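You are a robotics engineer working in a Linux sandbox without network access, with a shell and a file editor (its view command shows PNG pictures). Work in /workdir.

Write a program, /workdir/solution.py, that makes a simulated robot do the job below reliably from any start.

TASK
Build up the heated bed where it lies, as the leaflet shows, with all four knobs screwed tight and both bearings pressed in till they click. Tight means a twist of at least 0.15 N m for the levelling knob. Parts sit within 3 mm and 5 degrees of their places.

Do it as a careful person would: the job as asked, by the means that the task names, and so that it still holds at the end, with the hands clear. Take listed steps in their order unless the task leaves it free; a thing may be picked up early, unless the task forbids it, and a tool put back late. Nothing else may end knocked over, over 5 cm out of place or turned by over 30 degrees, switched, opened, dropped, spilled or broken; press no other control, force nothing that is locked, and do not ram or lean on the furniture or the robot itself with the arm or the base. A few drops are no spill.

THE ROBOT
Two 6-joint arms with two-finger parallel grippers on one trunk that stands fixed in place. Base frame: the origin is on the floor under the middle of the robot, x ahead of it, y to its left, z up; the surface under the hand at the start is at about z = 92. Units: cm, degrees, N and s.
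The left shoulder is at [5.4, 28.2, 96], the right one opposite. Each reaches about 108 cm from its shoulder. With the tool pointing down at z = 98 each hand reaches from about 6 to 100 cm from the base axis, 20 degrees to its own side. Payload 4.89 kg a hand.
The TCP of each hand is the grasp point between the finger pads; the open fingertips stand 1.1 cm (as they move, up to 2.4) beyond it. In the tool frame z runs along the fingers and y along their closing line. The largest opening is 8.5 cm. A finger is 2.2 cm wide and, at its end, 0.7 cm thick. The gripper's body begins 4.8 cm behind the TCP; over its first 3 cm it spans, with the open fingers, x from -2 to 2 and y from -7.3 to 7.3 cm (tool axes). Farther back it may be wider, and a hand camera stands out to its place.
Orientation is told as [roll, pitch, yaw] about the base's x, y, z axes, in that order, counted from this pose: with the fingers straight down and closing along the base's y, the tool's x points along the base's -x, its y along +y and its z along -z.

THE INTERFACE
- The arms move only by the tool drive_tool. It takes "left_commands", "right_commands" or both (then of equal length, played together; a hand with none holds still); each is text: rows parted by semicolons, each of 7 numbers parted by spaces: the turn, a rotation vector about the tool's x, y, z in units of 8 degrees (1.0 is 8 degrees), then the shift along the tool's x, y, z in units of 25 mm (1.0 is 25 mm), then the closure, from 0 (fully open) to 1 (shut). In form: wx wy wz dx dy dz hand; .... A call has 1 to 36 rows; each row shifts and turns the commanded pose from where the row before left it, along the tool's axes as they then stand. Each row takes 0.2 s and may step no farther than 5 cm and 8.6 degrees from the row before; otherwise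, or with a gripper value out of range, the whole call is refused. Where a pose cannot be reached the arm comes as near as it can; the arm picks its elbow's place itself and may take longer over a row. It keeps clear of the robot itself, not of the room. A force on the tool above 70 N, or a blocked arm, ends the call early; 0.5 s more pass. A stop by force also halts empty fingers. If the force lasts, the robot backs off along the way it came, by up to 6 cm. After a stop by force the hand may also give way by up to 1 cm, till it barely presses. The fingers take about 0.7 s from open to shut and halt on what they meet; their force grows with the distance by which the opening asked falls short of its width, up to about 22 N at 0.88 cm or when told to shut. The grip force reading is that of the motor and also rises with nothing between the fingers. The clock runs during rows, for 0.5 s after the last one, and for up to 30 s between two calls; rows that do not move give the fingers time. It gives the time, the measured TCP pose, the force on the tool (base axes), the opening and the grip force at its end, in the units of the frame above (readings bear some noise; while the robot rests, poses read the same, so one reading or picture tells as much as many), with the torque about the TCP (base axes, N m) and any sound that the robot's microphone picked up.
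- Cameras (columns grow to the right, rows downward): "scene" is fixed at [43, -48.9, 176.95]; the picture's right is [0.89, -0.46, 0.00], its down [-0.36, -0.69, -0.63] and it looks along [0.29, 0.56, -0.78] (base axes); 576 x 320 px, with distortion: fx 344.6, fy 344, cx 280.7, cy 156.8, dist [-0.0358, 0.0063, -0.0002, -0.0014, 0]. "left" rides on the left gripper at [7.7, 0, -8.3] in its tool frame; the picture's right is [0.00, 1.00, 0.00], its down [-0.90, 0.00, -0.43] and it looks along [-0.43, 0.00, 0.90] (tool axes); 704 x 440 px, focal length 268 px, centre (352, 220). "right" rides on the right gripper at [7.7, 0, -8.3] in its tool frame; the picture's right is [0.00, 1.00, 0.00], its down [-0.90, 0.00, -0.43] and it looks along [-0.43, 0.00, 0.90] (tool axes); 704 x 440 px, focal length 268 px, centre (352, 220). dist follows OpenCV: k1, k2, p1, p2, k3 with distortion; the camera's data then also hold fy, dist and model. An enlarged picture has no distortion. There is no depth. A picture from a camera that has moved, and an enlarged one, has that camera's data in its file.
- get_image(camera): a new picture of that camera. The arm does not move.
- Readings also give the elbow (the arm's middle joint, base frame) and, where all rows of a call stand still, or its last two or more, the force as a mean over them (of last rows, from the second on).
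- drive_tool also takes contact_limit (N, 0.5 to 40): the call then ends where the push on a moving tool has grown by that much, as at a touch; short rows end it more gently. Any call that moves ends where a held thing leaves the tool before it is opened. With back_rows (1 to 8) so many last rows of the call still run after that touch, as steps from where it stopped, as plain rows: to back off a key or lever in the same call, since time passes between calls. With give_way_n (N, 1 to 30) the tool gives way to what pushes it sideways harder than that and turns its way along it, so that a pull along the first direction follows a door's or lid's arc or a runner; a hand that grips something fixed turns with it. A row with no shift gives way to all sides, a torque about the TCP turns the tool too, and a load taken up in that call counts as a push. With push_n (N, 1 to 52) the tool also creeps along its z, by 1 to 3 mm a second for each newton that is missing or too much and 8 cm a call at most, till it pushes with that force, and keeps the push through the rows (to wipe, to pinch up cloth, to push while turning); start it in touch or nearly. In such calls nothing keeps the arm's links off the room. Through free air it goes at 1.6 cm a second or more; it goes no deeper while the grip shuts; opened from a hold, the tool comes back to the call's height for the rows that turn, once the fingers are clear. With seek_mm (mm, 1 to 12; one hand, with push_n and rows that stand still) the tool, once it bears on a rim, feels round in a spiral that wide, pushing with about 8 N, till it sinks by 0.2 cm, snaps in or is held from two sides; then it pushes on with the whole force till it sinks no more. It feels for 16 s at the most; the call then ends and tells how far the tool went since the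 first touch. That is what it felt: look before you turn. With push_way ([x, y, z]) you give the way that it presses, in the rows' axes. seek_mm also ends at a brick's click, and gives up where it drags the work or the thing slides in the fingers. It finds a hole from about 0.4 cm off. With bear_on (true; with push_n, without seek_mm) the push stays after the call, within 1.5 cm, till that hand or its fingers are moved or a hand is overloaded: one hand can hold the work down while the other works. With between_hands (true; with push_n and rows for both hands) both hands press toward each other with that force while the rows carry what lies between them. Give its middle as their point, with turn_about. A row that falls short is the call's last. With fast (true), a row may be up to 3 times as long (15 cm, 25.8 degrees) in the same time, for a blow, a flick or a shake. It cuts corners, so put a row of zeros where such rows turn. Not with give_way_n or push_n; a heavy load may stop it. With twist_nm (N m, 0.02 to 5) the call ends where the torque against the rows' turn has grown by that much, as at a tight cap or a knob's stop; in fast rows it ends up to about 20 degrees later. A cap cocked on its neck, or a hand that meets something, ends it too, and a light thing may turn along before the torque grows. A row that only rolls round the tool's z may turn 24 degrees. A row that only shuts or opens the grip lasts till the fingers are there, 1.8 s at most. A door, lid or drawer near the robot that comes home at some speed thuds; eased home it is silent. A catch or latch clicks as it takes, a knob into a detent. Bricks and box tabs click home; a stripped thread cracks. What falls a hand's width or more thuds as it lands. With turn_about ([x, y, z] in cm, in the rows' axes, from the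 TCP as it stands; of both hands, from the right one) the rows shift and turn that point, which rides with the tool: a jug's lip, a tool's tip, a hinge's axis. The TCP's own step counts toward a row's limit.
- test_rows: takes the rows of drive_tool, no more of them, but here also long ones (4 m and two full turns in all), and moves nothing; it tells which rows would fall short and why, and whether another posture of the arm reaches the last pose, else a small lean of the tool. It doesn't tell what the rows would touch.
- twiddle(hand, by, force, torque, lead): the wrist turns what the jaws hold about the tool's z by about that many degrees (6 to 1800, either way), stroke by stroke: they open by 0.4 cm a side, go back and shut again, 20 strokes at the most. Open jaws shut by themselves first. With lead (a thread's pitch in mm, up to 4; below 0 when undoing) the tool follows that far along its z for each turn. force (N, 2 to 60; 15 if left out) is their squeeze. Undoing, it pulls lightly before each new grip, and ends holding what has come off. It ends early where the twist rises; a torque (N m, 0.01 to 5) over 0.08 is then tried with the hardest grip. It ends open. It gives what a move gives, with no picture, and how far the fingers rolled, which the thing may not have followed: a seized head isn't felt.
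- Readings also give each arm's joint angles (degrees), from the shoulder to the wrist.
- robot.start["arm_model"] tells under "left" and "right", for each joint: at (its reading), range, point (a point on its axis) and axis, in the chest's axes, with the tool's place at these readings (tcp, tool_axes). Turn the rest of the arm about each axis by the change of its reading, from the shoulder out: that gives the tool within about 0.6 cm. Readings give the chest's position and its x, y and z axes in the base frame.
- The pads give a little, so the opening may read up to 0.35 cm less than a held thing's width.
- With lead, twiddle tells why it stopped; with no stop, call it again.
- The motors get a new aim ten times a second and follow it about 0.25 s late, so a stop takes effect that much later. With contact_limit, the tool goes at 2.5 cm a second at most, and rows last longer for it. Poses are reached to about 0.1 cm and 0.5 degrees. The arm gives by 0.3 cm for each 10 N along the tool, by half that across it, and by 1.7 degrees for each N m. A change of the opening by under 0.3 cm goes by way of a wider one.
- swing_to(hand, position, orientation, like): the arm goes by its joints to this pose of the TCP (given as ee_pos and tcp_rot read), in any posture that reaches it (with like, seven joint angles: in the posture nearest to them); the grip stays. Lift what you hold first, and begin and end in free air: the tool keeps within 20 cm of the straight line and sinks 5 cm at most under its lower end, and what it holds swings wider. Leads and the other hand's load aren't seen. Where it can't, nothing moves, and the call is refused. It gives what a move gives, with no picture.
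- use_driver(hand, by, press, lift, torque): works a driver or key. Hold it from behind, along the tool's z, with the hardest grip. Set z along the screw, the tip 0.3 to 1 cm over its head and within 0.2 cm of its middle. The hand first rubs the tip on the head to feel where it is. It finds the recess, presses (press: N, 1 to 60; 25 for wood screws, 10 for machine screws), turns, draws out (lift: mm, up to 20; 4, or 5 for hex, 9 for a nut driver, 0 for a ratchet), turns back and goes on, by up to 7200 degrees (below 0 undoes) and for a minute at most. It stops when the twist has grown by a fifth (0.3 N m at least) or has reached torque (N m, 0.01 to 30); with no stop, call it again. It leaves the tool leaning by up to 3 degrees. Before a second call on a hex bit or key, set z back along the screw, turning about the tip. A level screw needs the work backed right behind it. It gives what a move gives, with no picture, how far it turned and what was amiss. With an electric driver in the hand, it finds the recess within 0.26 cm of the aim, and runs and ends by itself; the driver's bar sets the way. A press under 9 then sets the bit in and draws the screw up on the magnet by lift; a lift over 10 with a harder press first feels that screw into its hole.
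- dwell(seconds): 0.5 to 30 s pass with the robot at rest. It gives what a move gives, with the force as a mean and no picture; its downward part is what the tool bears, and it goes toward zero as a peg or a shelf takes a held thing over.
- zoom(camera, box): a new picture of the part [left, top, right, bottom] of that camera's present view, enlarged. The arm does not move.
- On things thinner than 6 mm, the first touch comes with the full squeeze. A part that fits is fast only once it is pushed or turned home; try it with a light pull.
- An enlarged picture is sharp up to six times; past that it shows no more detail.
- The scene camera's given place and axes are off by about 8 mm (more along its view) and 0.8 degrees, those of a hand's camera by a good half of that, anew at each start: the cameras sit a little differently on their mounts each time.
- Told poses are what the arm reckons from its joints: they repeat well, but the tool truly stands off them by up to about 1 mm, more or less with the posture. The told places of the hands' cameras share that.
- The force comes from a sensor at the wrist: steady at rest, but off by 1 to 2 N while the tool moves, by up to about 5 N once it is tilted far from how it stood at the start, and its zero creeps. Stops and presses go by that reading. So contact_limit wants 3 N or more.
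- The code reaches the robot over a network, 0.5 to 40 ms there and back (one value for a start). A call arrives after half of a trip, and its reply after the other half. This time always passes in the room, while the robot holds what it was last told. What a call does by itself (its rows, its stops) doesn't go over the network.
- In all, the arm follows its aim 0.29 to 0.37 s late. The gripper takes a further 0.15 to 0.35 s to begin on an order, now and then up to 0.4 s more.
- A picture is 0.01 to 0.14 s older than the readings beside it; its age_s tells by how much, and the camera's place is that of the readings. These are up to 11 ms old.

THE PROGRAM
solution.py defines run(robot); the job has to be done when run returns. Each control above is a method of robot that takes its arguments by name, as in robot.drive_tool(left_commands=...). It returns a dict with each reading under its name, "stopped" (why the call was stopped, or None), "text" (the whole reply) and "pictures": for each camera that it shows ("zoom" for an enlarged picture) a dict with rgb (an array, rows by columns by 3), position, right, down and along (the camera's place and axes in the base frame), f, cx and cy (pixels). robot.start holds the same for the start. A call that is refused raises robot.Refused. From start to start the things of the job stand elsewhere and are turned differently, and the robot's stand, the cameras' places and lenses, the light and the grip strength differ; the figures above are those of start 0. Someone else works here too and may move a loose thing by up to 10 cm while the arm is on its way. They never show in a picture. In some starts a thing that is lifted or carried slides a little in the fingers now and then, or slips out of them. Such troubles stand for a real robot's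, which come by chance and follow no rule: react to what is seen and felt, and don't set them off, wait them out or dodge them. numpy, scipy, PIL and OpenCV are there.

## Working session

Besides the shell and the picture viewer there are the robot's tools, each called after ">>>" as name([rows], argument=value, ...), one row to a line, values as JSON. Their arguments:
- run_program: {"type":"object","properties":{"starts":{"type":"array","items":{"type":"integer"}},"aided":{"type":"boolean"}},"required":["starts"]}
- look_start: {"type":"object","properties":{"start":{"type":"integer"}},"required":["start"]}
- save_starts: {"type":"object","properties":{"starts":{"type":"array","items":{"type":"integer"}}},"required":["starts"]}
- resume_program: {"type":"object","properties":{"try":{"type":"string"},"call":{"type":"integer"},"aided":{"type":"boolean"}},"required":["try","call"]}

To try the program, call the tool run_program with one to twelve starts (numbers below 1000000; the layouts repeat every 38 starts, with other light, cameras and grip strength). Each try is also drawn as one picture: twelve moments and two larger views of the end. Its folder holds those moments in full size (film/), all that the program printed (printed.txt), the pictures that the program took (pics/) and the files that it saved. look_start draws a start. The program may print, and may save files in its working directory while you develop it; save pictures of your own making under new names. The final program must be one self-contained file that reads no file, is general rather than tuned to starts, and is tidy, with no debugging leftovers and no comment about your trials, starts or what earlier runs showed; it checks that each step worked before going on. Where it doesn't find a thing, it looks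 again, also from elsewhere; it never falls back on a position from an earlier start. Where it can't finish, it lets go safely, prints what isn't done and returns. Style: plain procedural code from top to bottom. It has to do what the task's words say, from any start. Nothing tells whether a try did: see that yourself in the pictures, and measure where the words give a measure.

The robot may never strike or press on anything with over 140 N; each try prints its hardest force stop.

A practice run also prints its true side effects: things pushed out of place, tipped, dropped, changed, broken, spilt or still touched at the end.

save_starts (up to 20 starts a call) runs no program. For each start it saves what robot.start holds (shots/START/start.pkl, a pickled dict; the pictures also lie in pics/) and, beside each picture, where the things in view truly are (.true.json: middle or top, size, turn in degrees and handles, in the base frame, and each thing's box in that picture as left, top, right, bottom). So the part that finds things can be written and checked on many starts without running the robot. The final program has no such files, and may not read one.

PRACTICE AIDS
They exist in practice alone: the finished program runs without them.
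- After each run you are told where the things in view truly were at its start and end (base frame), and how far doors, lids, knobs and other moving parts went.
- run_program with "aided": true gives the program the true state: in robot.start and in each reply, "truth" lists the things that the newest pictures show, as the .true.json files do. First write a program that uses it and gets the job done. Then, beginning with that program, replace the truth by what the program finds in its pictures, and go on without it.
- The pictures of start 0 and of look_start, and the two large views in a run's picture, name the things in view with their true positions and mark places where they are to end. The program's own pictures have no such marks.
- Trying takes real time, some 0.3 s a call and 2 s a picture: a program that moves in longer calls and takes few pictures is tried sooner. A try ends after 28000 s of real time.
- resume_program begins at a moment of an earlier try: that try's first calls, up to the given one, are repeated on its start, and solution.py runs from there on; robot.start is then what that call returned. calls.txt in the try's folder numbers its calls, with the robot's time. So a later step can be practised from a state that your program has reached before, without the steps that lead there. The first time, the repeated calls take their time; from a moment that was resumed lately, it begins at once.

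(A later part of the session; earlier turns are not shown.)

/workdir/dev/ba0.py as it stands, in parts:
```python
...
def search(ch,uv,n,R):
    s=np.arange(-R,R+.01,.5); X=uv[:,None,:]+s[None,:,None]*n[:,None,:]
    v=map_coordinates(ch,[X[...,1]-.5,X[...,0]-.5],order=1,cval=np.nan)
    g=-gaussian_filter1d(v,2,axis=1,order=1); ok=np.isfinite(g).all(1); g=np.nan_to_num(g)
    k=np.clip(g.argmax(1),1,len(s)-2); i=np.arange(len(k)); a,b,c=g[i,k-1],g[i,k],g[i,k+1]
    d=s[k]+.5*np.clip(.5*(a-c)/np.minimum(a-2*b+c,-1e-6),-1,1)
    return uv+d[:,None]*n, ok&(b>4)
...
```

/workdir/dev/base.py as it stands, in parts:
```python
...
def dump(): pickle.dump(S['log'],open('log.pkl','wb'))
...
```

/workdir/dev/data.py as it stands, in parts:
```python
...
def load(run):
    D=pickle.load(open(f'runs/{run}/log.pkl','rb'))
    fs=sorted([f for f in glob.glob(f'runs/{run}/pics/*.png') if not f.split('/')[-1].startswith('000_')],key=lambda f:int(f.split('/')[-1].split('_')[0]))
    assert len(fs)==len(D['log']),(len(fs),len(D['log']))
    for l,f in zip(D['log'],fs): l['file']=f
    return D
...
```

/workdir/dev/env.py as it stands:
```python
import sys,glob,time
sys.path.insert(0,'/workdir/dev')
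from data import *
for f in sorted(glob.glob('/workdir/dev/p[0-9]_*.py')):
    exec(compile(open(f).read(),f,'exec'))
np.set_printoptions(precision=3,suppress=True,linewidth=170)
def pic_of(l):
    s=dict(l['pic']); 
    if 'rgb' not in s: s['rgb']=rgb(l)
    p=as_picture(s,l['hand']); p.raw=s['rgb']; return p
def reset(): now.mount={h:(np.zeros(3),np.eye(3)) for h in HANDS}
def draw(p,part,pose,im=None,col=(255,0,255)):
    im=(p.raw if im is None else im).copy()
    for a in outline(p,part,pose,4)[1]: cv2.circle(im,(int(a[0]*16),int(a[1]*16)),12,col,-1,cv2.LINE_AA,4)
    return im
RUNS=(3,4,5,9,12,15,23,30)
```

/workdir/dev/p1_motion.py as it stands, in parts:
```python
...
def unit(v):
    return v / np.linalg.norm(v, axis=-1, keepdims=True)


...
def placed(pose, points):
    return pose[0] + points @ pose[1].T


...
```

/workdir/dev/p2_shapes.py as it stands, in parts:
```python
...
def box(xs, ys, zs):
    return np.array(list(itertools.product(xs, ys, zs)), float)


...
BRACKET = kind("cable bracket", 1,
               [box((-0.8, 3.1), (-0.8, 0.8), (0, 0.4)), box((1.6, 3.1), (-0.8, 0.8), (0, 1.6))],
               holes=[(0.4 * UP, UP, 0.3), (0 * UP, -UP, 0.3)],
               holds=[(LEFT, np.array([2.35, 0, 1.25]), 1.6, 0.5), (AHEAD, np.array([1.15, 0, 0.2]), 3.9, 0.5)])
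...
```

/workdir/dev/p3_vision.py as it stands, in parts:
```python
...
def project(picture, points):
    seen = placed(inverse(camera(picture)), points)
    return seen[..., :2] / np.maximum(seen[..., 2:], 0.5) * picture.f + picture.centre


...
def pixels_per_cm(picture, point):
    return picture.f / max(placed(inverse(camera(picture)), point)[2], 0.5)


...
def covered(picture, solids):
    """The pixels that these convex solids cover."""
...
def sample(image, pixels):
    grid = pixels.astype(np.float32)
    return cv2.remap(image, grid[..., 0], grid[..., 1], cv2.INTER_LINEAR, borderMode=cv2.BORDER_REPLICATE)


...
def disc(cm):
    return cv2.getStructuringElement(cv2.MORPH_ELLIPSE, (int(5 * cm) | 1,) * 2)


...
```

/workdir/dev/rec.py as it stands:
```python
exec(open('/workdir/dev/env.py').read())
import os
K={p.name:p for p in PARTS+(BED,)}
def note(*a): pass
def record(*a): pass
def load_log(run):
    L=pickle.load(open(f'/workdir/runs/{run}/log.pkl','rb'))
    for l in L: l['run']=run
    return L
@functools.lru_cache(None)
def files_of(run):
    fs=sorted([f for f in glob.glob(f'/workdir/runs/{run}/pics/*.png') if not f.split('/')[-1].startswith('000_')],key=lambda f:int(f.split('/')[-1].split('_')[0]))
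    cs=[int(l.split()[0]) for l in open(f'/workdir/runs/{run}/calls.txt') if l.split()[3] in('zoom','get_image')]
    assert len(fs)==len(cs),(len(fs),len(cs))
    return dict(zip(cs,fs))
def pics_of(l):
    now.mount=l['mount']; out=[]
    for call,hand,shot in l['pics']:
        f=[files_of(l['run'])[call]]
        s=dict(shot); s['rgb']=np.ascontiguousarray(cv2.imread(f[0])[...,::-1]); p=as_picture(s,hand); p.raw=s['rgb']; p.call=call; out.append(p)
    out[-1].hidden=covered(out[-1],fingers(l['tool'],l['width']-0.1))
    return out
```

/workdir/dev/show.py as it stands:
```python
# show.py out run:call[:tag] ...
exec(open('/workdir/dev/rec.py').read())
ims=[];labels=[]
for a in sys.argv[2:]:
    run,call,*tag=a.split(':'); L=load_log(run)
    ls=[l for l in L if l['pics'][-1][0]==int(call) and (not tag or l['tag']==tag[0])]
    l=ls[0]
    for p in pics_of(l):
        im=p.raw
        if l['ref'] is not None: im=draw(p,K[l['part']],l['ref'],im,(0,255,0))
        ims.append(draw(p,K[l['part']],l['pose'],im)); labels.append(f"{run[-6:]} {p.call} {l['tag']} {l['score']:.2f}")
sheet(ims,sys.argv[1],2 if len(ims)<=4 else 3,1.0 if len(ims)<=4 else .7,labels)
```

```bash
cd /workdir; for r in runs/014_*; do echo -n "$r: "; grep -E "strokes|stroke |DONE lev" $r/log.txt | python3 -c "
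import sys,re
out=[];cur=[]
for l in sys.stdin:
    if 'strokes' in l: cur=[re.search(r\"'hand': '(.)\",l).group(1)+re.search(r\"'tilt': (\d+)\",l).group(1)]; tw=[]
    elif 'DONE' in l: out.append(cur[0]+' tw '+','.join(tw[:-1][:5])+' T'+last)
    else: p=l.split(); tw.append(p[5][1:] if p[5][0]=='0' else p[5]); last=p[4]
print(' | '.join(out))
"; done
```

```text
runs/014_start0: l0 tw .02,-0.02,-0.01,.02,-0.03 T2180 | l0 tw .02,.03,.01,.00,.01 T2126 | l0 tw .01,.02,.00,-0.04,.01 T2116 | l0 tw .03,.02,-0.01,-0.02,-0.00 T2151
runs/014_start1: r0 tw .02,.01,.03,.02,.02 T2153 | l0 tw .03,.01,.02,.02,.02 T2133 | r20 tw .00,.01,.03,.02,.03 T2148 | r30 tw .12,.10,.10,.11,.12 T2000
runs/014_start12: l0 tw .03,.02,.01,-0.01,.00 T2130 | r0 tw .01,.00,.01,.00,.00 T2155 | l0 tw .01,.01,.02,-0.04,.02 T2122 | l0 tw .02,.01,.00,.01,-0.02 T2112
runs/014_start14: l0 tw .03,.02,.01,.02,-0.00 T2163 | r0 tw .04,.02,.01,.03,.03 T2126 | r0 tw .02,.00,.02,.01,.01 T2115 | l0 tw .02,.02,.03,.03,.03 T2133
runs/014_start15: l0 tw .06,.05,.04,.04,.03 T2161 | r0 tw .05,.03,.01,.04,.04 T2135 | l0 tw .04,.03,.02,.04,.02 T2137 | r0 tw .03,-0.02,.03,.03,.03 T2123
runs/014_start2: r0 tw .01,-0.00,.00,.01,-0.00 T2133 | l0 tw .02,.03,.01,.02,.04 T2117 | l20 tw .08,.12,.06,.06,.10 T2177 | l30 tw .19,.19,.21,.18,.15 T1338
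runs/014_start21: l0 tw .03,.01,.03,.01,.03 T2139 | r0 tw .03,.02,.02,.04,.01 T2126 | r0 tw .05,.02,.03,.04,.03 T2124 | l0 tw .02,.03,.03,.03,.03 T2107
runs/014_start22: l0 tw .03,-0.02,.00,-0.00,.00 T2120 | r0 tw .05,.03,.04,.04,-0.01 T2136 | r20 tw .02,.03,.03,.03,-0.00 T2155 | r30 tw -0.02,.01,-0.01,-0.01,-0.02 T2044
runs/014_start24: l0 tw .04,.03,-0.01,.04,-0.01 T2169 | r0 tw .04,-0.00,.01,.02,.02 T2119 | r0 tw .06,-0.02,-0.00,.05,-0.02 T2113 | l0 tw .02,.01,.01,-0.02,.02 T2123
runs/014_start28: r0 tw .00,-0.05,-0.01,-0.01,-0.05 T2130 | r0 tw .01,-0.01,-0.03,-0.05,.00 T2120 | l0 tw .07,.04,.03,.08,.02 T2151 | l0 tw .06,.04,.05,.06,.02 T2124
runs/014_start30: l0 tw .06,.02,.02,-0.02,.07 T2154 | l0 tw .04,.05,.07,.02,.03 T2146 | l20 tw .03,.01,.00,.04,.04 T2701 | l0 tw .03,-0.01,.00,.02,.05 T2117
runs/014_start7: l0 tw .03,.02,.04,.03,.03 T2120 | l0 tw .00,.04,.05,.03,.03 T2154 | r0 tw -0.00,.00,.03,-0.01,.02 T2123 | l0 tw .05,.05,.04,.03,.03 T2106
```

```bash
cd /workdir; python dev/show.py pics/a.png 014_start21:670 014_start2:961 014_start2:724 014_start2:727; grep -h "BED MOVED" runs/014_*/log.txt; grep -h -B1 "DONE levelling" runs/014_*/log.txt | grep seated | sed 's/.* d \[//; s/\].*//' | awk '{printf "%s ", $3}'; echo; grep -h " bed heated" runs/014_*/log.txt | awk '{print $6}' | sort -n | awk '{a[NR]=$1} END {print a[1],a[2],a[5],a[int(NR/4)],a[int(NR/2)],a[NR],NR}'
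```

```text
  1392 c961    BED MOVED [-0.5  -0.01 -0.  ] 0.62
  1133 c670    BED MOVED [-0.72  0.03 -0.  ] 0.61
  1142 c678    BED MOVED [-0.65 -0.   -0.  ] 0.59
-0.17 -0. 0.06 -0.08 0.27 0.09 0.03 0.06 0.03 0.09 0.02 0.01 -0.12 0.18 0.05 0.06 0.16 0.09 -0.01 0. 0.08 0.06 0.05 -0.03 0.08 -0.07 -0.05 0.11 0.18 0.09 0. 0.1 -0.08 -0. 0.05 0.08 0.13 -0.22 0.24 -0. 0.15 0.04 -0.06 -0. 0.08 0.23 0.08 0.07 
0.33 0.34 0.38 0.64 0.75 0.95 195
```

View /workdir/pics/a.png

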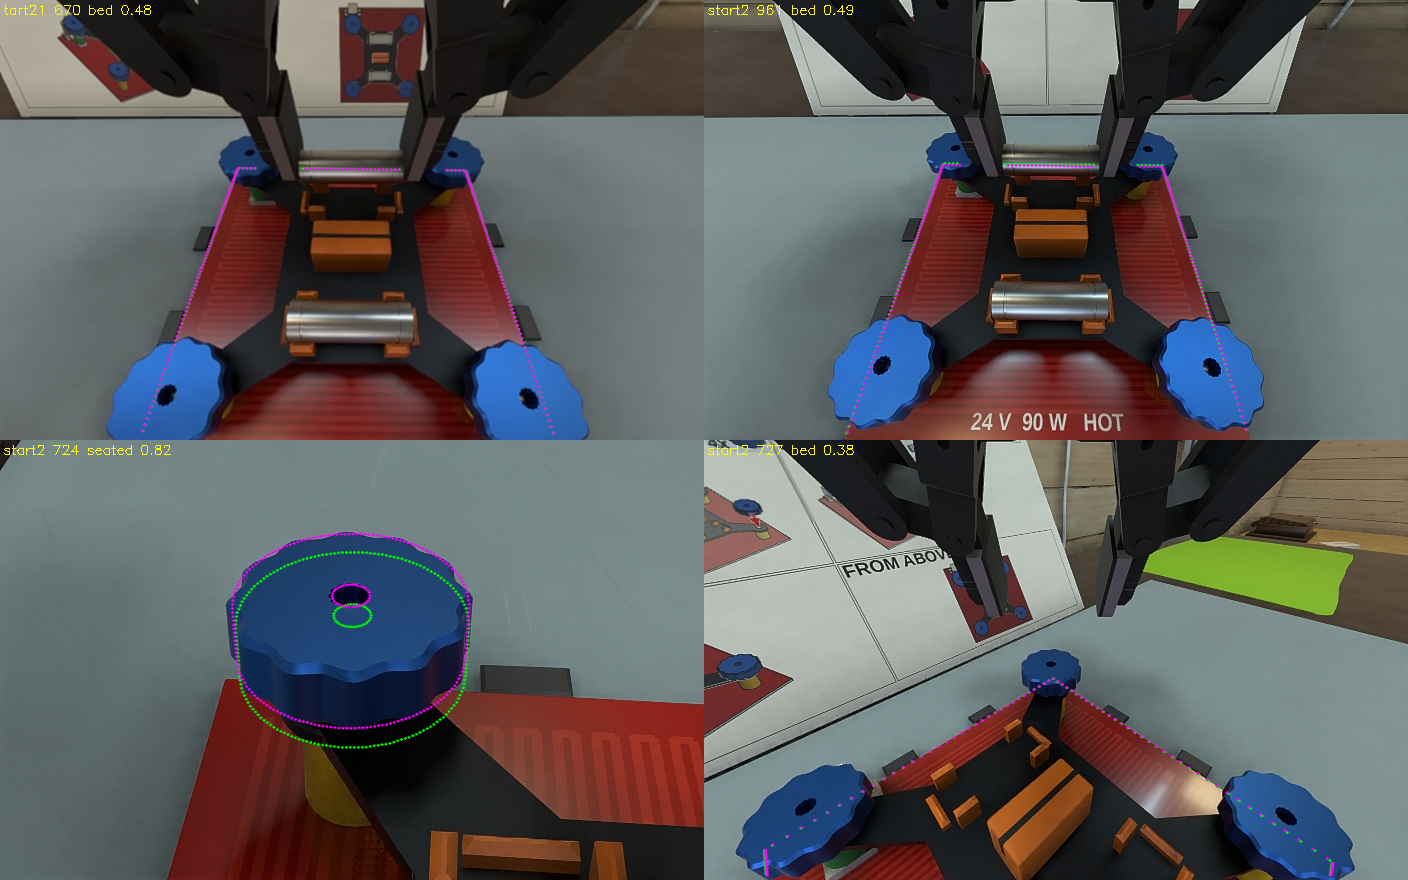

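```bash
cd /workdir; python dev/show.py pics/a.png 014_start21:737 014_start21:705 014_start21:693 014_start21:724; for s in 0 21; do head -32 runs/014_start$s/log.txt | cut -c1-170; done
```

```text
     6 c4 bed [79.54  9.52 93.2 ] 0.80
    43 c27 calib left [79.25 10.01 93.2 ] -0.02 [ 0.39 -0.16  0.05] 0.86
    43 c27 calib right [79.24 10.04 93.2 ] -0.02 [-0.33 -0.06  0.08] 0.85
    43 c27 leaflet {'left': np.float64(17.25), 'right': np.float64(-24.25)}
    46 c30    identify carriage 0.80 true [ 0.13  0.1  -0.05] 0 at [82.43 29.1  93.85] lean 0.26
    46 c31    identify levellin 0.89 true [-0.19  0.1   0.12] 0 at [67.11 -6.5  93.72] lean 2.25
    46 c32    identify levellin 0.93 true [-0.42  0.46  0.4 ] 0 at [ 69.98 -28.64  93.1 ] lean 2.23
    46 c33    identify levellin 0.87 true [ 0.02  0.14 -0.16] 0 at [66.72  9.84 93.44] lean 2.47
    46 c34    identify levellin 0.86 true [ 0.05  0.09 -0.3 ] 0 at [66.05  1.89 93.3 ] lean 1.39
    46 c35    identify long spa 0.97 true [ 0.27 -0.09 -0.51] 0 at [78.47 -5.99 93.29] lean 0.52
    46 c36    identify long spa 0.97 true [ 0.42 -0.06 -0.6 ] 0 at [82.62 -2.26 93.2 ] lean 0.47
    46 c37    identify short sp 0.97 true [ 0.4  -0.4  -0.63] 0 at [ 87.8  -22.1   92.97] lean 1.16
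    46 c38    identify linear b 0.83 true [0.06 0.07 0.08] 11 at [77.26 41.07 93.68] lean 0.95
    46 c39    identify cable br 0.85 true [ -2.79 -36.91   0.52] 0 at [65.21  5.39 94.22] lean 78.26
    46 c40    identify linear b 0.80 true [-0.15 -0.21  0.27] 11 at [84.05 40.79 93.87] lean 1.06
    51 c43    identify long spa 0.94 true [-0.07 -0.07 -0.1 ] 0 at [102.13 -22.07  92.8 ] lean 1.78
    51 c43 survey car[82 29]0.80 lev[67 -7]0.89 lev[ 70 -29]0.93 lev[67 10]0.87 lev[66  2]0.86 lon[78 -6]0.97 lon[83 -2]0.97 sho[ 88 -22]0.97 lin[77 41]0.83 cab[65  5]0.8
    61 c48    examine cable br 0.63 true [ -2.74 -34.26   0.19] 0 at [65.26  8.04 93.89] lean 71.14
    64 c50    examine cable br 0.58 true [ -2.45 -38.13   0.07] 0 at [65.55  4.17 93.77] lean 96.66
    68 c53    identify cable br 0.76 true [ -2.74 -35.13   0.92] 0 at [65.26  7.17 94.62] lean 165.00
    68 c53 survey car[82 29]0.80 lev[67 -7]0.89 lev[ 70 -29]0.93 lev[67 10]0.87 lev[66  2]0.86 lon[78 -6]0.97 lon[83 -2]0.97 sho[ 88 -22]0.97 lin[77 41]0.83 lin[84 41]0.8
    75 c57    examine cable br 0.62 true [ -1.42 -37.05  -1.89] 0 at [66.58  5.25 91.81] lean 18.41
    78 c59    examine cable br 0.57 true [ -1.83 -35.97   0.12] 0 at [66.17  6.33 93.82] lean 8.49
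    82 c62    identify cable br 0.83 true [ -1.86 -26.36   1.79] 0 at [66.14 15.94 95.49] lean 25.17
    82 c62 survey car[82 29]0.80 lev[67 -7]0.89 lev[ 70 -29]0.93 lev[67 10]0.87 lev[66  2]0.86 lon[78 -6]0.97 lon[83 -2]0.97 sho[ 88 -22]0.97 lin[77 41]0.83 lin[84 41]0.8
    88 c66    examine cable br 0.55 true [ -1.95 -29.    -1.63] 0 at [66.05 13.3  92.07] lean 100.95
    92 c68    examine cable br 0.48 true [ -1.57 -27.92  -1.  ] 0 at [66.43 14.38 92.7 ] lean 30.58
    92 c68 TROUBLE no loose cable bracket was found
    97 c72    identify cable br 0.74 true [ -2.78 -35.89   1.11] 0 at [65.22  6.41 94.81] lean 144.56
    97 c72 survey car[82 29]0.80 lev[67 -7]0.89 lev[ 70 -29]0.93 lev[67 10]0.87 lev[66  2]0.86 lon[78 -6]0.97 lon[83 -2]0.97 sho[ 88 -22]0.97 lin[77 41]0.83 lin[84 41]0.8
   104 c76    examine cable br 0.60 true [ -3.12 -34.27   2.02] 0 at [64.88  8.03 95.72] lean 5.77
   107 c78    examine cable br 0.57 true [ -2.59 -35.25   1.33] 0 at [65.41  7.05 95.03] lean 13.04
     5 c4 bed [79.23 -0.16 93.2 ] 0.37
    42 c27 calib left [79.31 -0.05 93.2 ] 0.01 [-0.07 -0.08  0.75] 0.85
    42 c27 calib right [79.29 -0.05 93.2 ] 0.01 [-0.84  0.29 -0.13] 0.88
    42 c27 leaflet {'left': np.float64(28.0), 'right': np.float64(-13.5)}
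    45 c30    identify carriage 0.81 true [ 0.15  0.03 -0.06] 0 at [82.45 19.03 93.84] lean 0.38
    45 c31    identify levellin 0.88 true [-0.15 -0.11  0.28] 0 at [67.25  0.49 93.88] lean 3.72
    45 c32    identify levellin 0.95 true [-0.55  0.15  0.33] 0 at [ 91.65 -37.15  93.03] lean 1.81
    45 c33    identify levellin 0.87 true [-0.06 -0.08 -0.07] 18 at [ 63.74 -16.98  92.83] lean 15.79
    45 c34    identify levellin 0.89 true [0.05 0.   0.05] 0 at [61.25 -8.1  92.75] lean 171.17
    45 c35    identify long spa 0.97 true [ 0.04 -0.27 -0.34] 0 at [ 66.94 -32.97  93.46] lean 1.12
    45 c36    identify long spa 0.98 true [ 0.38 -0.2  -0.54] 0 at [ 80.18 -17.5   93.26] lean 0.69
    45 c37    identify long spa 0.97 true [ 0.18  0.22 -0.37] 0 at [66.18 11.42 93.43] lean 0.96
    45 c38    identify short sp 0.96 true [ 0.01  0.11 -0.21] 0 at [60.61  5.01 92.49] lean 0.41
    45 c39    identify linear b 0.81 true [-0.05 -0.15  0.15] 11 at [84.15 30.85 93.75] lean 1.13
    45 c40    identify linear b 0.82 true [ 0.09  0.07 -0.01] 11 at [77.29 31.07 93.59] lean 0.98
    45 c41    identify cable br 0.72 true [-32.78 -42.87   1.36] 0 at [65.12 -5.07 94.16] lean 89.44
    45 c41 survey car[82 19]0.81 lev[67  0]0.88 lev[ 92 -37]0.95 lev[ 64 -17]0.87 lev[61 -8]0.89 lon[ 67 -33]0.97 lon[ 80 -18]0.98 lon[66 11]0.97 sho[61  5]0.96 lin[84 31
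    55 c45    examine cable br 0.65 true [-31.79 -40.62   1.1 ] 0 at [66.11 -2.82 93.9 ] lean 77.81
    58 c47    examine cable br 0.56 true [-31.66 -41.62   0.96] 0 at [66.24 -3.82 93.76] lean 5.43
    61 c50    identify cable br 0.74 true [-32.44 -41.06   0.9 ] 0 at [65.46 -3.26 93.7 ] lean 79.14
    61 c50 survey car[82 19]0.81 lev[67  0]0.88 lev[ 92 -37]0.95 lev[ 64 -17]0.87 lev[61 -8]0.89 lon[ 67 -33]0.97 lon[ 80 -18]0.98 lon[66 11]0.97 sho[61  5]0.96 lin[84 31
    68 c54    examine cable br 0.55 true [-31.75 -41.71   1.02] 0 at [66.15 -3.91 93.82] lean 12.28
    71 c56    examine cable br 0.53 true [-31.66 -41.66   0.96] 0 at [66.24 -3.86 93.76] lean 5.26
    74 c59    identify cable br 0.83 true [-31.59 -41.32   1.56] 0 at [66.31 -3.52 94.36] lean 90.49
    74 c59 survey car[82 19]0.81 lev[67  0]0.88 lev[ 92 -37]0.95 lev[ 64 -17]0.87 lev[61 -8]0.89 lon[ 67 -33]0.97 lon[ 80 -18]0.98 lon[66 11]0.97 sho[61  5]0.96 lin[84 31
    81 c63    examine cable br 0.64 true [-31.82 -40.97   1.77] 0 at [66.08 -3.17 94.57] lean 82.99
    84 c65    examine cable br 0.56 true [-31.62 -41.62   0.83] 0 at [66.28 -3.82 93.63] lean 5.11
    84 c65 TROUBLE no loose cable bracket was found
    89 c69    identify cable br 0.76 true [-31.81 -41.54   0.86] 0 at [66.09 -3.74 93.66] lean 25.26
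    89 c69 survey car[82 19]0.81 lev[67  0]0.88 lev[ 92 -37]0.95 lev[ 64 -17]0.87 lev[61 -8]0.89 lon[ 67 -33]0.97 lon[ 80 -18]0.98 lon[66 11]0.97 sho[61  5]0.96 lin[84 31
    96 c73    examine cable br 0.69 true [-31.72 -39.61   1.01] 0 at [66.18 -1.81 93.81] lean 79.85
    99 c75    examine cable br 0.55 true [-31.61 -41.6    0.81] 0 at [66.29 -3.8  93.61] lean 5.76
```

View /workdir/pics/a.png

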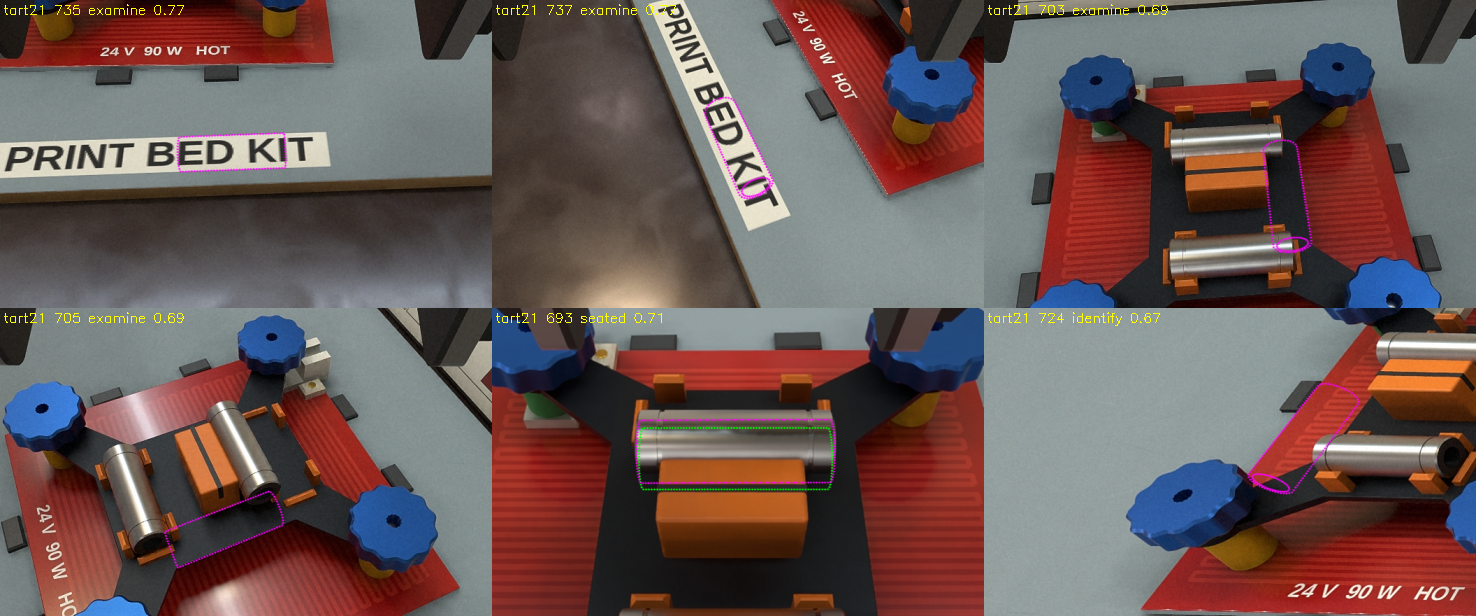

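```bash
cd /workdir; cat > dev/t_pale.py <<'E'
exec(open('/workdir/dev/rec.py').read())
import re
def grid(part):
    if part is BRACKET: return box((-0.5,-0.25,0,0.25,0.5),np.linspace(-0.55,2.85,40),(0.2,))[:,[1,0,2]].reshape(5,40,3)
    return box((-0.5,-0.25,0,0.25,0.5),np.linspace(-1.7,1.7,40),(0.75,)).reshape(5,40,3)
rows=[]
for d in sorted(glob.glob('/workdir/runs/01[34]_*')):
    run=d.split('/')[-1]; txt=open(d+'/log.txt').read().splitlines()
    for l in load_log(run):
        if l['tag'] not in('identify','examine') or l['part'] not in('cable bracket','linear bearing') or l['score']<0.45: continue
        c=l['pics'][-1][0]; t=[x for x in txt if f' c{c} ' in x and l['tag'] in x][0]
        m=re.search(r'true \[([^\]]*)\]',t)
        err=np.linalg.norm(np.array(m.group(1).split(),float)[:2]) if m else 99
        part=K[l['part']]
        for p in pics_of(l):
            px=project(p,placed(l['pose'],grid(part))); g=np.sqrt(sample(p.rgb,px).mean(axis=2)); s=sample(p.hsv,px)[...,1]
            tv=np.median(abs(np.diff(g,axis=1)).sum(1)); allg=np.sqrt(p.rgb.mean(axis=2))
            rows.append((run,c,l['tag'],l['part'][:5],err<1.2,l['score'],tv/np.percentile(g,80),np.median(s),np.percentile(g,80),np.percentile(g,80)/np.percentile(allg,70),np.median(s,axis=1).min()))
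pickle.dump(rows,open('/tmp/pale.pkl','wb'))
for name in('cable','linea'):
    for ok in(True,False):
        A=np.array([r[5:] for r in rows if r[3]==name and r[4]==ok]); print(name,ok,len(A)); print(np.percentile(A,[0,2,10,50,90,98,100],axis=0).T)
E
python dev/t_pale.py
```

```text
cable True 108
[[0.689 0.718 0.8   0.874 0.929 0.96  0.965]
 [0.207 0.347 0.431 0.587 1.225 1.403 1.554]
 [0.033 0.037 0.043 0.091 0.141 0.167 0.173]
 [0.773 0.806 0.859 0.927 0.981 0.994 0.998]
 [1.153 1.171 1.191 1.257 1.742 1.83  1.839]
 [0.005 0.028 0.035 0.083 0.135 0.166 0.171]]
cable False 207
[[0.453 0.464 0.493 0.576 0.737 0.902 1.   ]
 [0.013 0.027 0.045 0.654 4.358 4.823 5.629]
 [0.026 0.035 0.045 0.111 0.74  0.805 0.88 ]
 [0.362 0.51  0.656 0.809 0.941 0.988 0.998]
 [0.525 0.675 0.942 1.158 1.289 1.365 1.455]
 [0.001 0.005 0.035 0.103 0.634 0.755 0.857]]
linea True 161
[[0.713 0.721 0.765 0.803 0.866 0.875 0.898]
 [0.1   0.135 0.16  0.262 0.756 0.849 0.934]
 [0.014 0.023 0.027 0.057 0.098 0.136 0.163]
 [0.643 0.684 0.732 0.846 0.971 0.994 0.999]
 [0.967 0.987 1.011 1.127 1.273 1.318 1.376]
 [0.001 0.002 0.005 0.017 0.039 0.076 0.091]]
linea False 160
[[0.452 0.456 0.476 0.53  0.737 0.796 0.948]
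 [0.09  0.094 0.114 0.578 4.055 4.216 4.534]
 [0.05  0.054 0.057 0.102 0.313 0.804 0.879]
 [0.357 0.395 0.497 0.768 0.942 0.972 0.981]
 [0.518 0.543 0.672 1.012 1.272 1.482 1.488]
 [0.028 0.049 0.056 0.098 0.172 0.726 0.833]]
```

```bash
cd /workdir; python - <<'E'
import pickle,numpy as np
rows=pickle.load(open('/tmp/pale.pkl','rb'))
for r in rows:
    if not r[4] and r[5]>0.6 and r[6]<2.2 and r[7]<0.35: print(r[0],r[1],r[2],r[3],np.round(r[5:],2))
E
```

```text
013_start1 44 identify cable [0.68 0.15 0.06 0.83 1.01 0.06]
013_start12 686 identify linea [0.79 0.65 0.09 0.79 1.01 0.08]
013_start12 710 identify linea [0.74 0.24 0.1  0.79 1.02 0.08]
013_start12 734 identify linea [0.73 0.27 0.1  0.75 1.02 0.07]
013_start12 758 identify linea [0.8  0.64 0.09 0.79 1.01 0.08]
013_start12 783 identify linea [0.82 0.58 0.09 0.75 1.   0.08]
013_start12 799 identify linea [0.64 0.84 0.06 0.49 0.69 0.05]
013_start12 808 identify linea [0.78 0.64 0.1  0.73 1.01 0.08]
013_start15 43 identify cable [0.61 0.29 0.04 0.94 1.2  0.01]
013_start15 76 identify cable [0.61 0.31 0.08 0.77 0.94 0.08]
013_start15 100 identify cable [0.63 0.84 0.05 0.99 1.2  0.01]
013_start15 104 identify cable [0.78 0.47 0.05 0.72 0.94 0.05]
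013_start15 129 identify cable [1.   0.27 0.28 0.51 0.67 0.27]
013_start15 151 identify cable [0.63 0.83 0.04 0.97 1.2  0.01]
013_start15 152 identify cable [0.61 0.31 0.04 0.97 1.21 0.02]
013_start15 180 identify cable [0.62 1.1  0.04 1.   1.19 0.  ]
013_start15 183 identify cable [0.94 0.03 0.05 0.75 0.93 0.05]
013_start15 206 identify cable [0.61 0.2  0.04 0.99 1.21 0.  ]
013_start22 917 identify linea [0.64 0.27 0.31 0.5  0.67 0.31]
013_start30 46 identify cable [0.78 0.84 0.04 0.96 1.22 0.03]
014_start0 39 identify cable [0.85 0.19 0.07 0.75 1.   0.07]
014_start0 48 examine cable [0.63 0.27 0.14 0.68 1.03 0.14]
014_start0 48 examine cable [0.63 0.48 0.14 0.73 1.03 0.14]
014_start0 57 examine cable [0.62 0.15 0.05 0.92 1.28 0.04]
014_start0 81 identify cable [0.67 0.18 0.15 0.7  0.96 0.04]
014_start1 44 identify cable [0.61 0.33 0.27 0.51 0.7  0.26]
014_start14 44 identify cable [0.65 0.13 0.1  0.66 1.46 0.08]
014_start14 49 identify cable [0.84 0.27 0.1  0.67 1.02 0.1 ]
014_start14 53 examine cable [0.68 0.69 0.12 0.67 0.96 0.1 ]
014_start14 53 examine cable [0.68 1.03 0.11 0.64 1.   0.1 ]
014_start14 55 examine cable [0.62 0.7  0.12 0.67 0.96 0.1 ]
014_start14 55 examine cable [0.62 1.03 0.11 0.64 1.   0.1 ]
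014_start14 55 examine cable [0.62 0.67 0.11 0.64 1.02 0.1 ]
014_start14 64 examine cable [0.67 0.69 0.12 0.66 0.94 0.1 ]
014_start14 64 examine cable [0.67 1.05 0.11 0.65 1.   0.1 ]
014_start14 70 identify cable [0.64 0.11 0.1  0.7  1.43 0.09]
014_start14 79 examine cable [0.62 0.05 0.13 0.91 1.29 0.06]
014_start15 44 identify cable [0.79 0.07 0.28 0.5  0.65 0.27]
014_start15 59 identify cable [0.67 1.9  0.13 0.93 1.14 0.09]
014_start15 67 identify cable [0.69 0.08 0.08 0.8  1.03 0.06]
014_start15 70 identify cable [0.66 0.06 0.08 0.95 1.18 0.05]
014_start15 74 identify cable [0.63 0.19 0.33 0.51 0.71 0.32]
014_start21 41 identify cable [0.72 0.2  0.07 0.74 1.   0.07]
014_start21 45 examine cable [0.65 0.22 0.12 0.9  1.27 0.11]
014_start21 50 identify cable [0.74 0.19 0.07 0.75 1.   0.07]
014_start21 59 identify cable [0.83 0.15 0.12 0.91 1.23 0.12]
014_start21 63 examine cable [0.64 0.24 0.12 0.88 1.26 0.11]
014_start21 73 examine cable [0.69 0.32 0.12 0.91 1.24 0.12]
014_start21 83 examine cable [0.67 0.21 0.08 0.73 1.05 0.08]
014_start21 85 examine cable [0.63 0.23 0.08 0.73 1.05 0.05]
014_start21 85 examine cable [0.63 0.25 0.08 0.69 0.98 0.08]
014_start21 705 examine linea [0.69 0.96 0.13 0.36 0.52 0.12]
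014_start21 705 examine linea [0.69 0.89 0.09 0.47 0.66 0.08]
014_start21 720 identify linea [0.6  0.18 0.14 0.78 1.04 0.13]
```

```bash
cd /workdir; python dev/show.py pics/a.png 014_start0:39 014_start0:81 014_start14:44 014_start14:49 014_start14:53 014_start15:44 014_start15:67 014_start21:41 014_start21:59 013_start30:46 014_start15:70; sed -n 30,62p runs/014_start0/log.txt | cut -c1-150
```

```text
    97 c72 survey car[82 29]0.80 lev[67 -7]0.89 lev[ 70 -29]0.93 lev[67 10]0.87 lev[66  2]0.86 lon[78 -6]0.97 lon[83 -2]0.97 sho[ 88 -22]0.97 lin[77 4
   104 c76    examine cable br 0.60 true [ -3.12 -34.27   2.02] 0 at [64.88  8.03 95.72] lean 5.77
   107 c78    examine cable br 0.57 true [ -2.59 -35.25   1.33] 0 at [65.41  7.05 95.03] lean 13.04
   111 c81    identify cable br 0.67 true [ -3.1  -28.95   0.94] 0 at [64.9  13.35 94.64] lean 88.50
   111 c82    identify cable br 0.86 true [-0.14 -0.18  0.18] 0 at [67.86 42.12 93.88] lean 0.50
   111 c82 survey car[82 29]0.80 lev[67 -7]0.89 lev[ 70 -29]0.93 lev[67 10]0.87 lev[66  2]0.86 lon[78 -6]0.97 lon[83 -2]0.97 sho[ 88 -22]0.97 lin[77 4
   118 c86    examine cable br 0.93 true [-0.08 -0.    0.05] 0 at [67.92 42.3  93.75] lean 0.19
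   118 c86 plan cable bracket direct left 3.05 tilt 0 0
   123 c88    over cable br 0.94 true [-0.06 -0.01  0.01] 0 d [ 0.02 -0.01  0.  ] [ 0.  -0.  -0.2]
   129 c93    took cable bracket left w 3.93 off [ 0.05 -0.04  0.06]
   132 c95    stop: stopped in row 9 (left hand): the held thing left the tool; the commanded pose is now the measured one
   134 c96 TROUBLE the cable bracket is not in the fingers
   144 c101    examine cable br 0.88 true [-0.07  0.02  0.04] 0 at [72.73 36.62 93.74] lean 0.28
   144 c101 plan cable bracket direct left 2.55 tilt 0 0
   148 c103    over cable br 0.95 true [-0.06  0.02  0.  ] 0 d [0.01 0.   0.  ] [-0.   -0.    0.07]
   154 c107    took cable bracket left w 1.47 off [ 0.04  0.02 -0.37]
   154 c107 TROUBLE the cable bracket is not in the fingers
   164 c112    examine cable br 0.83 true [-0.01  0.02  0.04] 0 at [73.69 36.22 93.74] lean 0.46
   164 c112 plan cable bracket direct left 2.70 tilt 0 0
   170 c114    over cable br 0.83 true [-0.02  0.    0.  ] 0 d [-0.01 -0.02  0.  ] [-0.    0.    0.36]
   174 c117    took cable bracket left w 1.59 off [-0.03 -0.02 -0.01]
   182 c120    held cable br 0.88 true [ 0.01  0.05 -0.  ] 1 SHIFT [ 0.1  -0.03  0.01] d [0.09 0.02 0.01] [-0.02 -0.64  0.1 ]
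   182 c121    bed heated b 0.86 d [ 0.01 -0.02 -0.  ] [0.   0.   0.22]
   187 c125    lowered 2.90 [0.7, 0.8, 1.1]
   196 c126    stop: stopped in row 5 (left hand): it sank and bears again, or is held from two sides; the commanded pose is now the measured
   196 c126    sought 0.03 [ 0.21  0.2  -2.9 ]
   199 c129    seated cable br 0.77 true [0.05 0.   0.02] 0 d [-0.   -0.01  0.02] [ 0.18 -0.05  0.23]
   199 c129 DONE cable bracket
   211 c134    examine short sp 0.92 true [-0.03  0.08  0.  ] 0 at [ 87.37 -21.62  93.6 ] lean 1.15
   211 c134 plan short spacer direct right 4.09 tilt 25 25
   216 c136    over short sp 0.96 true [0.02 0.07 0.  ] 0 d [ 0.04 -0.01 -0.  ] [ 0. -0.  0.]
   223 c141    took short spacer right w 1.59 off [-0.08  0.07 -0.  ]
   229 c144    held short sp 0.92 true [-0.01  0.12 -0.01] 1 SHIFT [-0.04 -0.11 -0.02] d [-0.05  0.01 -0.01] [ 0.03 -0.11 -0.04]
```

View /workdir/pics/a.png

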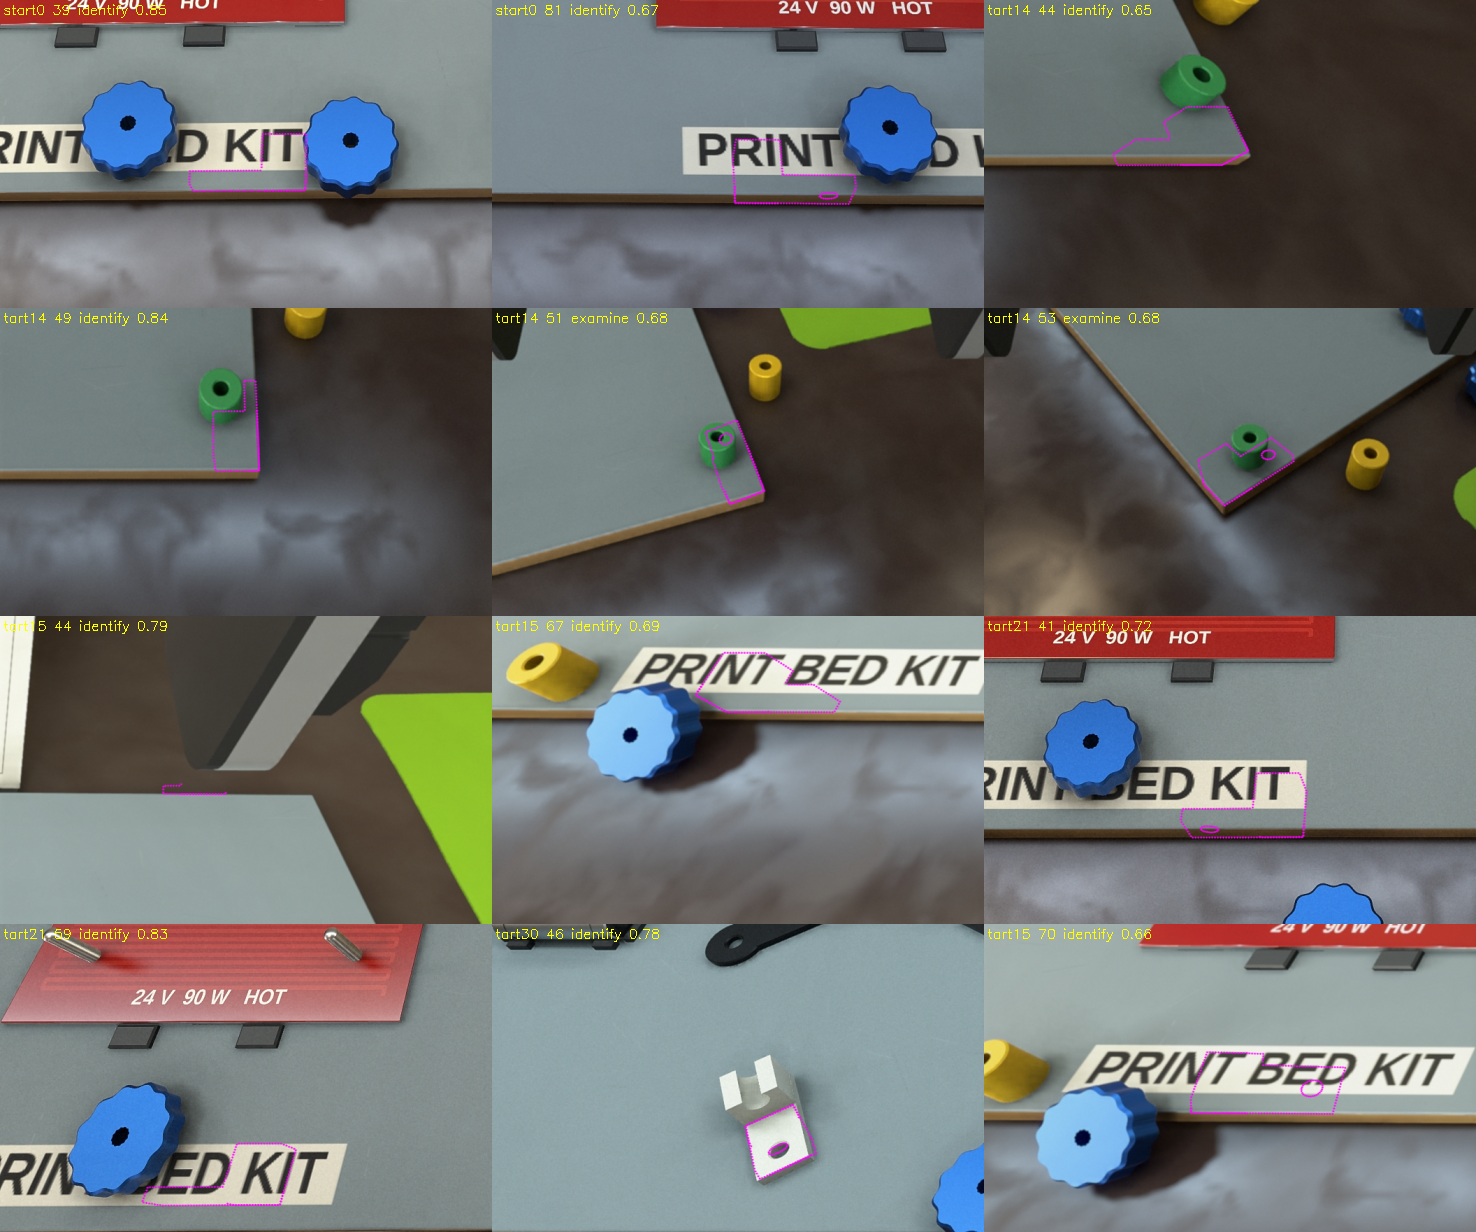

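```bash
cd /workdir; grep -h -B3 -A2 "took cable" runs/014_start24/log.txt | cut -c1-140 | head -8; grep -h "took cable" runs/01[34]*/log.txt | awk '{printf "%s ", $8}'; echo; grep " c44 " runs/014_start15/log.txt; cat > dev/t_pale.py <<'E'
exec(open('/workdir/dev/rec.py').read())
import re
def feats(p,part,pose):
    scale=pixels_per_cm(p,placed(pose,part.middle))
    inside=cv2.erode(covered(p,[placed(pose,x) for x in part.pieces]),disc(0.05*scale))>p.hidden
    if inside.sum()<20: return [0]*5
    g=np.sqrt(p.rgb.mean(axis=2)); gi=g[inside]; top=np.percentile(gi,80)
    at=np.argwhere(inside)[::7,::-1][:30000]
    way=unit(np.diff(project(p,placed(pose,np.outer((0,1),np.eye(3)[np.argmax(np.ptp(part.points,axis=0))]))),axis=0)[0])*0.25*scale
    a,b,c=(sample(g,(at+k*way)[None])[0] for k in(-1,0,1))
    ink=np.mean(np.minimum(a,c)-b>0.2*top)
    return [np.mean(p.hsv[...,1][inside]>0.3),ink,top/np.percentile(g,70),np.mean(gi<0.6*top),np.std(gi)/top]
rows=[]
for d in sorted(glob.glob('/workdir/runs/01[134]_*')):
    run=d.split('/')[-1]; txt=open(d+'/log.txt').read().splitlines()
    for l in load_log(run):
        if l['tag'] not in('identify','examine') or l['part'] not in('cable bracket','linear bearing') or l['score']<0.5: continue
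        c=l['pics'][-1][0]; t=[x for x in txt if f' c{c} ' in x and l['tag'] in x][0]
        m=re.search(r'true \[([^\]]*)\]',t)
        err=np.linalg.norm(np.array(m.group(1).split(),float)[:2]) if m else 99
        for p in pics_of(l): rows.append((run,c,l['tag'],l['part'][:5],err<1.2,l['score'],*feats(p,K[l['part']],l['pose']),placed(l['pose'],K[l['part']].middle)[2]))
pickle.dump(rows,open('/tmp/pale.pkl','wb'))
for name in('cable','linea'):
    for ok in(True,False):
        A=np.array([r[5:] for r in rows if r[3]==name and r[4]==ok]); print(name,ok,len(A)); print(np.percentile(A,[0,2,10,50,90,98,100],axis=0).T)
E
python dev/t_pale.py
```

```text
    61 c48    examine cable br 0.90 true [-0.04 -0.    0.05] 0 at [84.26 47.4  92.85] lean 0.39
    61 c48 plan cable bracket direct left 2.78 tilt 0 0
    65 c50    over cable br 0.94 true [-0.01  0.03  0.  ] 0 d [0.02 0.03 0.  ] [ 0.   -0.   -0.23]
    70 c53    took cable bracket left w 1.48 off [-0.03  0.01 -0.23]
    70 c53 TROUBLE the cable bracket is not in the fingers
    81 c58    examine cable br 0.88 true [ 0.05  0.06 -0.01] 0 at [89.65 47.46 92.79] lean 1.12
    81 c58 plan cable bracket direct left 2.16 tilt 0 0
    87 c60    over cable br 0.83 true [0.   0.08 0.  ] 0 d [-0.05  0.01  0.  ] [ 0.    0.   -0.04]
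1.60 1.61 3.88 1.61 1.60 1.60 0.00 1.60 3.89 1.60 1.60 1.60 1.60 1.60 3.89 1.61 3.93 1.47 1.59 1.61 1.61 1.60 1.60 1.60 1.59 1.59 1.61 1.61 1.60 1.48 1.59 1.60 1.60 3.89 
    45 c44    identify cable br 0.79 true [ -5.86 -62.73  -0.3 ] 0 at [ 90.54 -24.93  92.5 ] lean 39.75
    45 c44 survey car[79 24]0.79 lev[ 58 -12]0.89 lev[69 -7]0.90 lev[59  9]0.85 lev[ 73 -30]0.72 lon[ 60 -31]0.90 lon[ 63 -13]0.94 lon[61 14]0.94 sho[88  4]0.92 lin[79 36]0.79 lin[72 36]0.78 cab[61 38]0.59 cab[ 91 -25]0.79
cable True 114
[[ 0.685  0.712  0.777  0.873  0.928  0.959  0.965]
 [ 0.     0.     0.     0.     0.011  0.017  0.036]
 [ 0.     0.     0.001  0.009  0.015  0.022  0.03 ]
 [ 1.151  1.175  1.192  1.256  1.755  1.842  1.854]
 [ 0.     0.     0.007  0.022  0.057  0.184  0.209]
 [ 0.081  0.09   0.097  0.123  0.156  0.18   0.194]
 [91.466 92.785 92.815 93.518 93.778 93.903 94.23 ]]
cable False 184
[[ 0.501  0.504  0.516  0.585  0.761  0.902  1.   ]
 [ 0.     0.     0.     0.073  0.985  1.     1.   ]
 [ 0.     0.     0.     0.008  0.151  0.176  0.184]
 [ 0.     0.625  0.962  1.182  1.294  1.412  1.428]
 [ 0.     0.     0.     0.116  0.257  0.313  0.477]
 [ 0.     0.009  0.041  0.17   0.227  0.244  0.277]
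 [90.069 91.709 92.321 93.499 94.603 95.269 95.725]]
linea True 173
[[ 0.713  0.719  0.765  0.807  0.865  0.875  0.898]
 [ 0.     0.     0.     0.     0.017  0.093  0.139]
 [ 0.     0.     0.     0.004  0.01   0.014  0.019]
 [ 0.876  0.916  0.999  1.153  1.27   1.311  1.37 ]
 [ 0.006  0.014  0.025  0.073  0.17   0.183  0.19 ]
 [ 0.137  0.14   0.154  0.213  0.262  0.276  0.298]
 [93.497 93.522 93.558 93.633 93.854 93.956 94.156]]
linea False 113
[[ 0.501  0.502  0.507  0.62   0.757  0.798  0.948]
 [ 0.     0.     0.     0.     0.844  0.999  1.   ]
 [ 0.     0.     0.     0.004  0.157  0.19   0.196]
 [ 0.51   0.561  0.65   1.226  1.272  1.481  1.491]
 [ 0.     0.     0.     0.252  0.314  0.517  0.525]
 [ 0.004  0.004  0.012  0.22   0.23   0.266  0.357]
 [90.467 90.676 91.805 93.08  94.49  95.351 96.489]]
```

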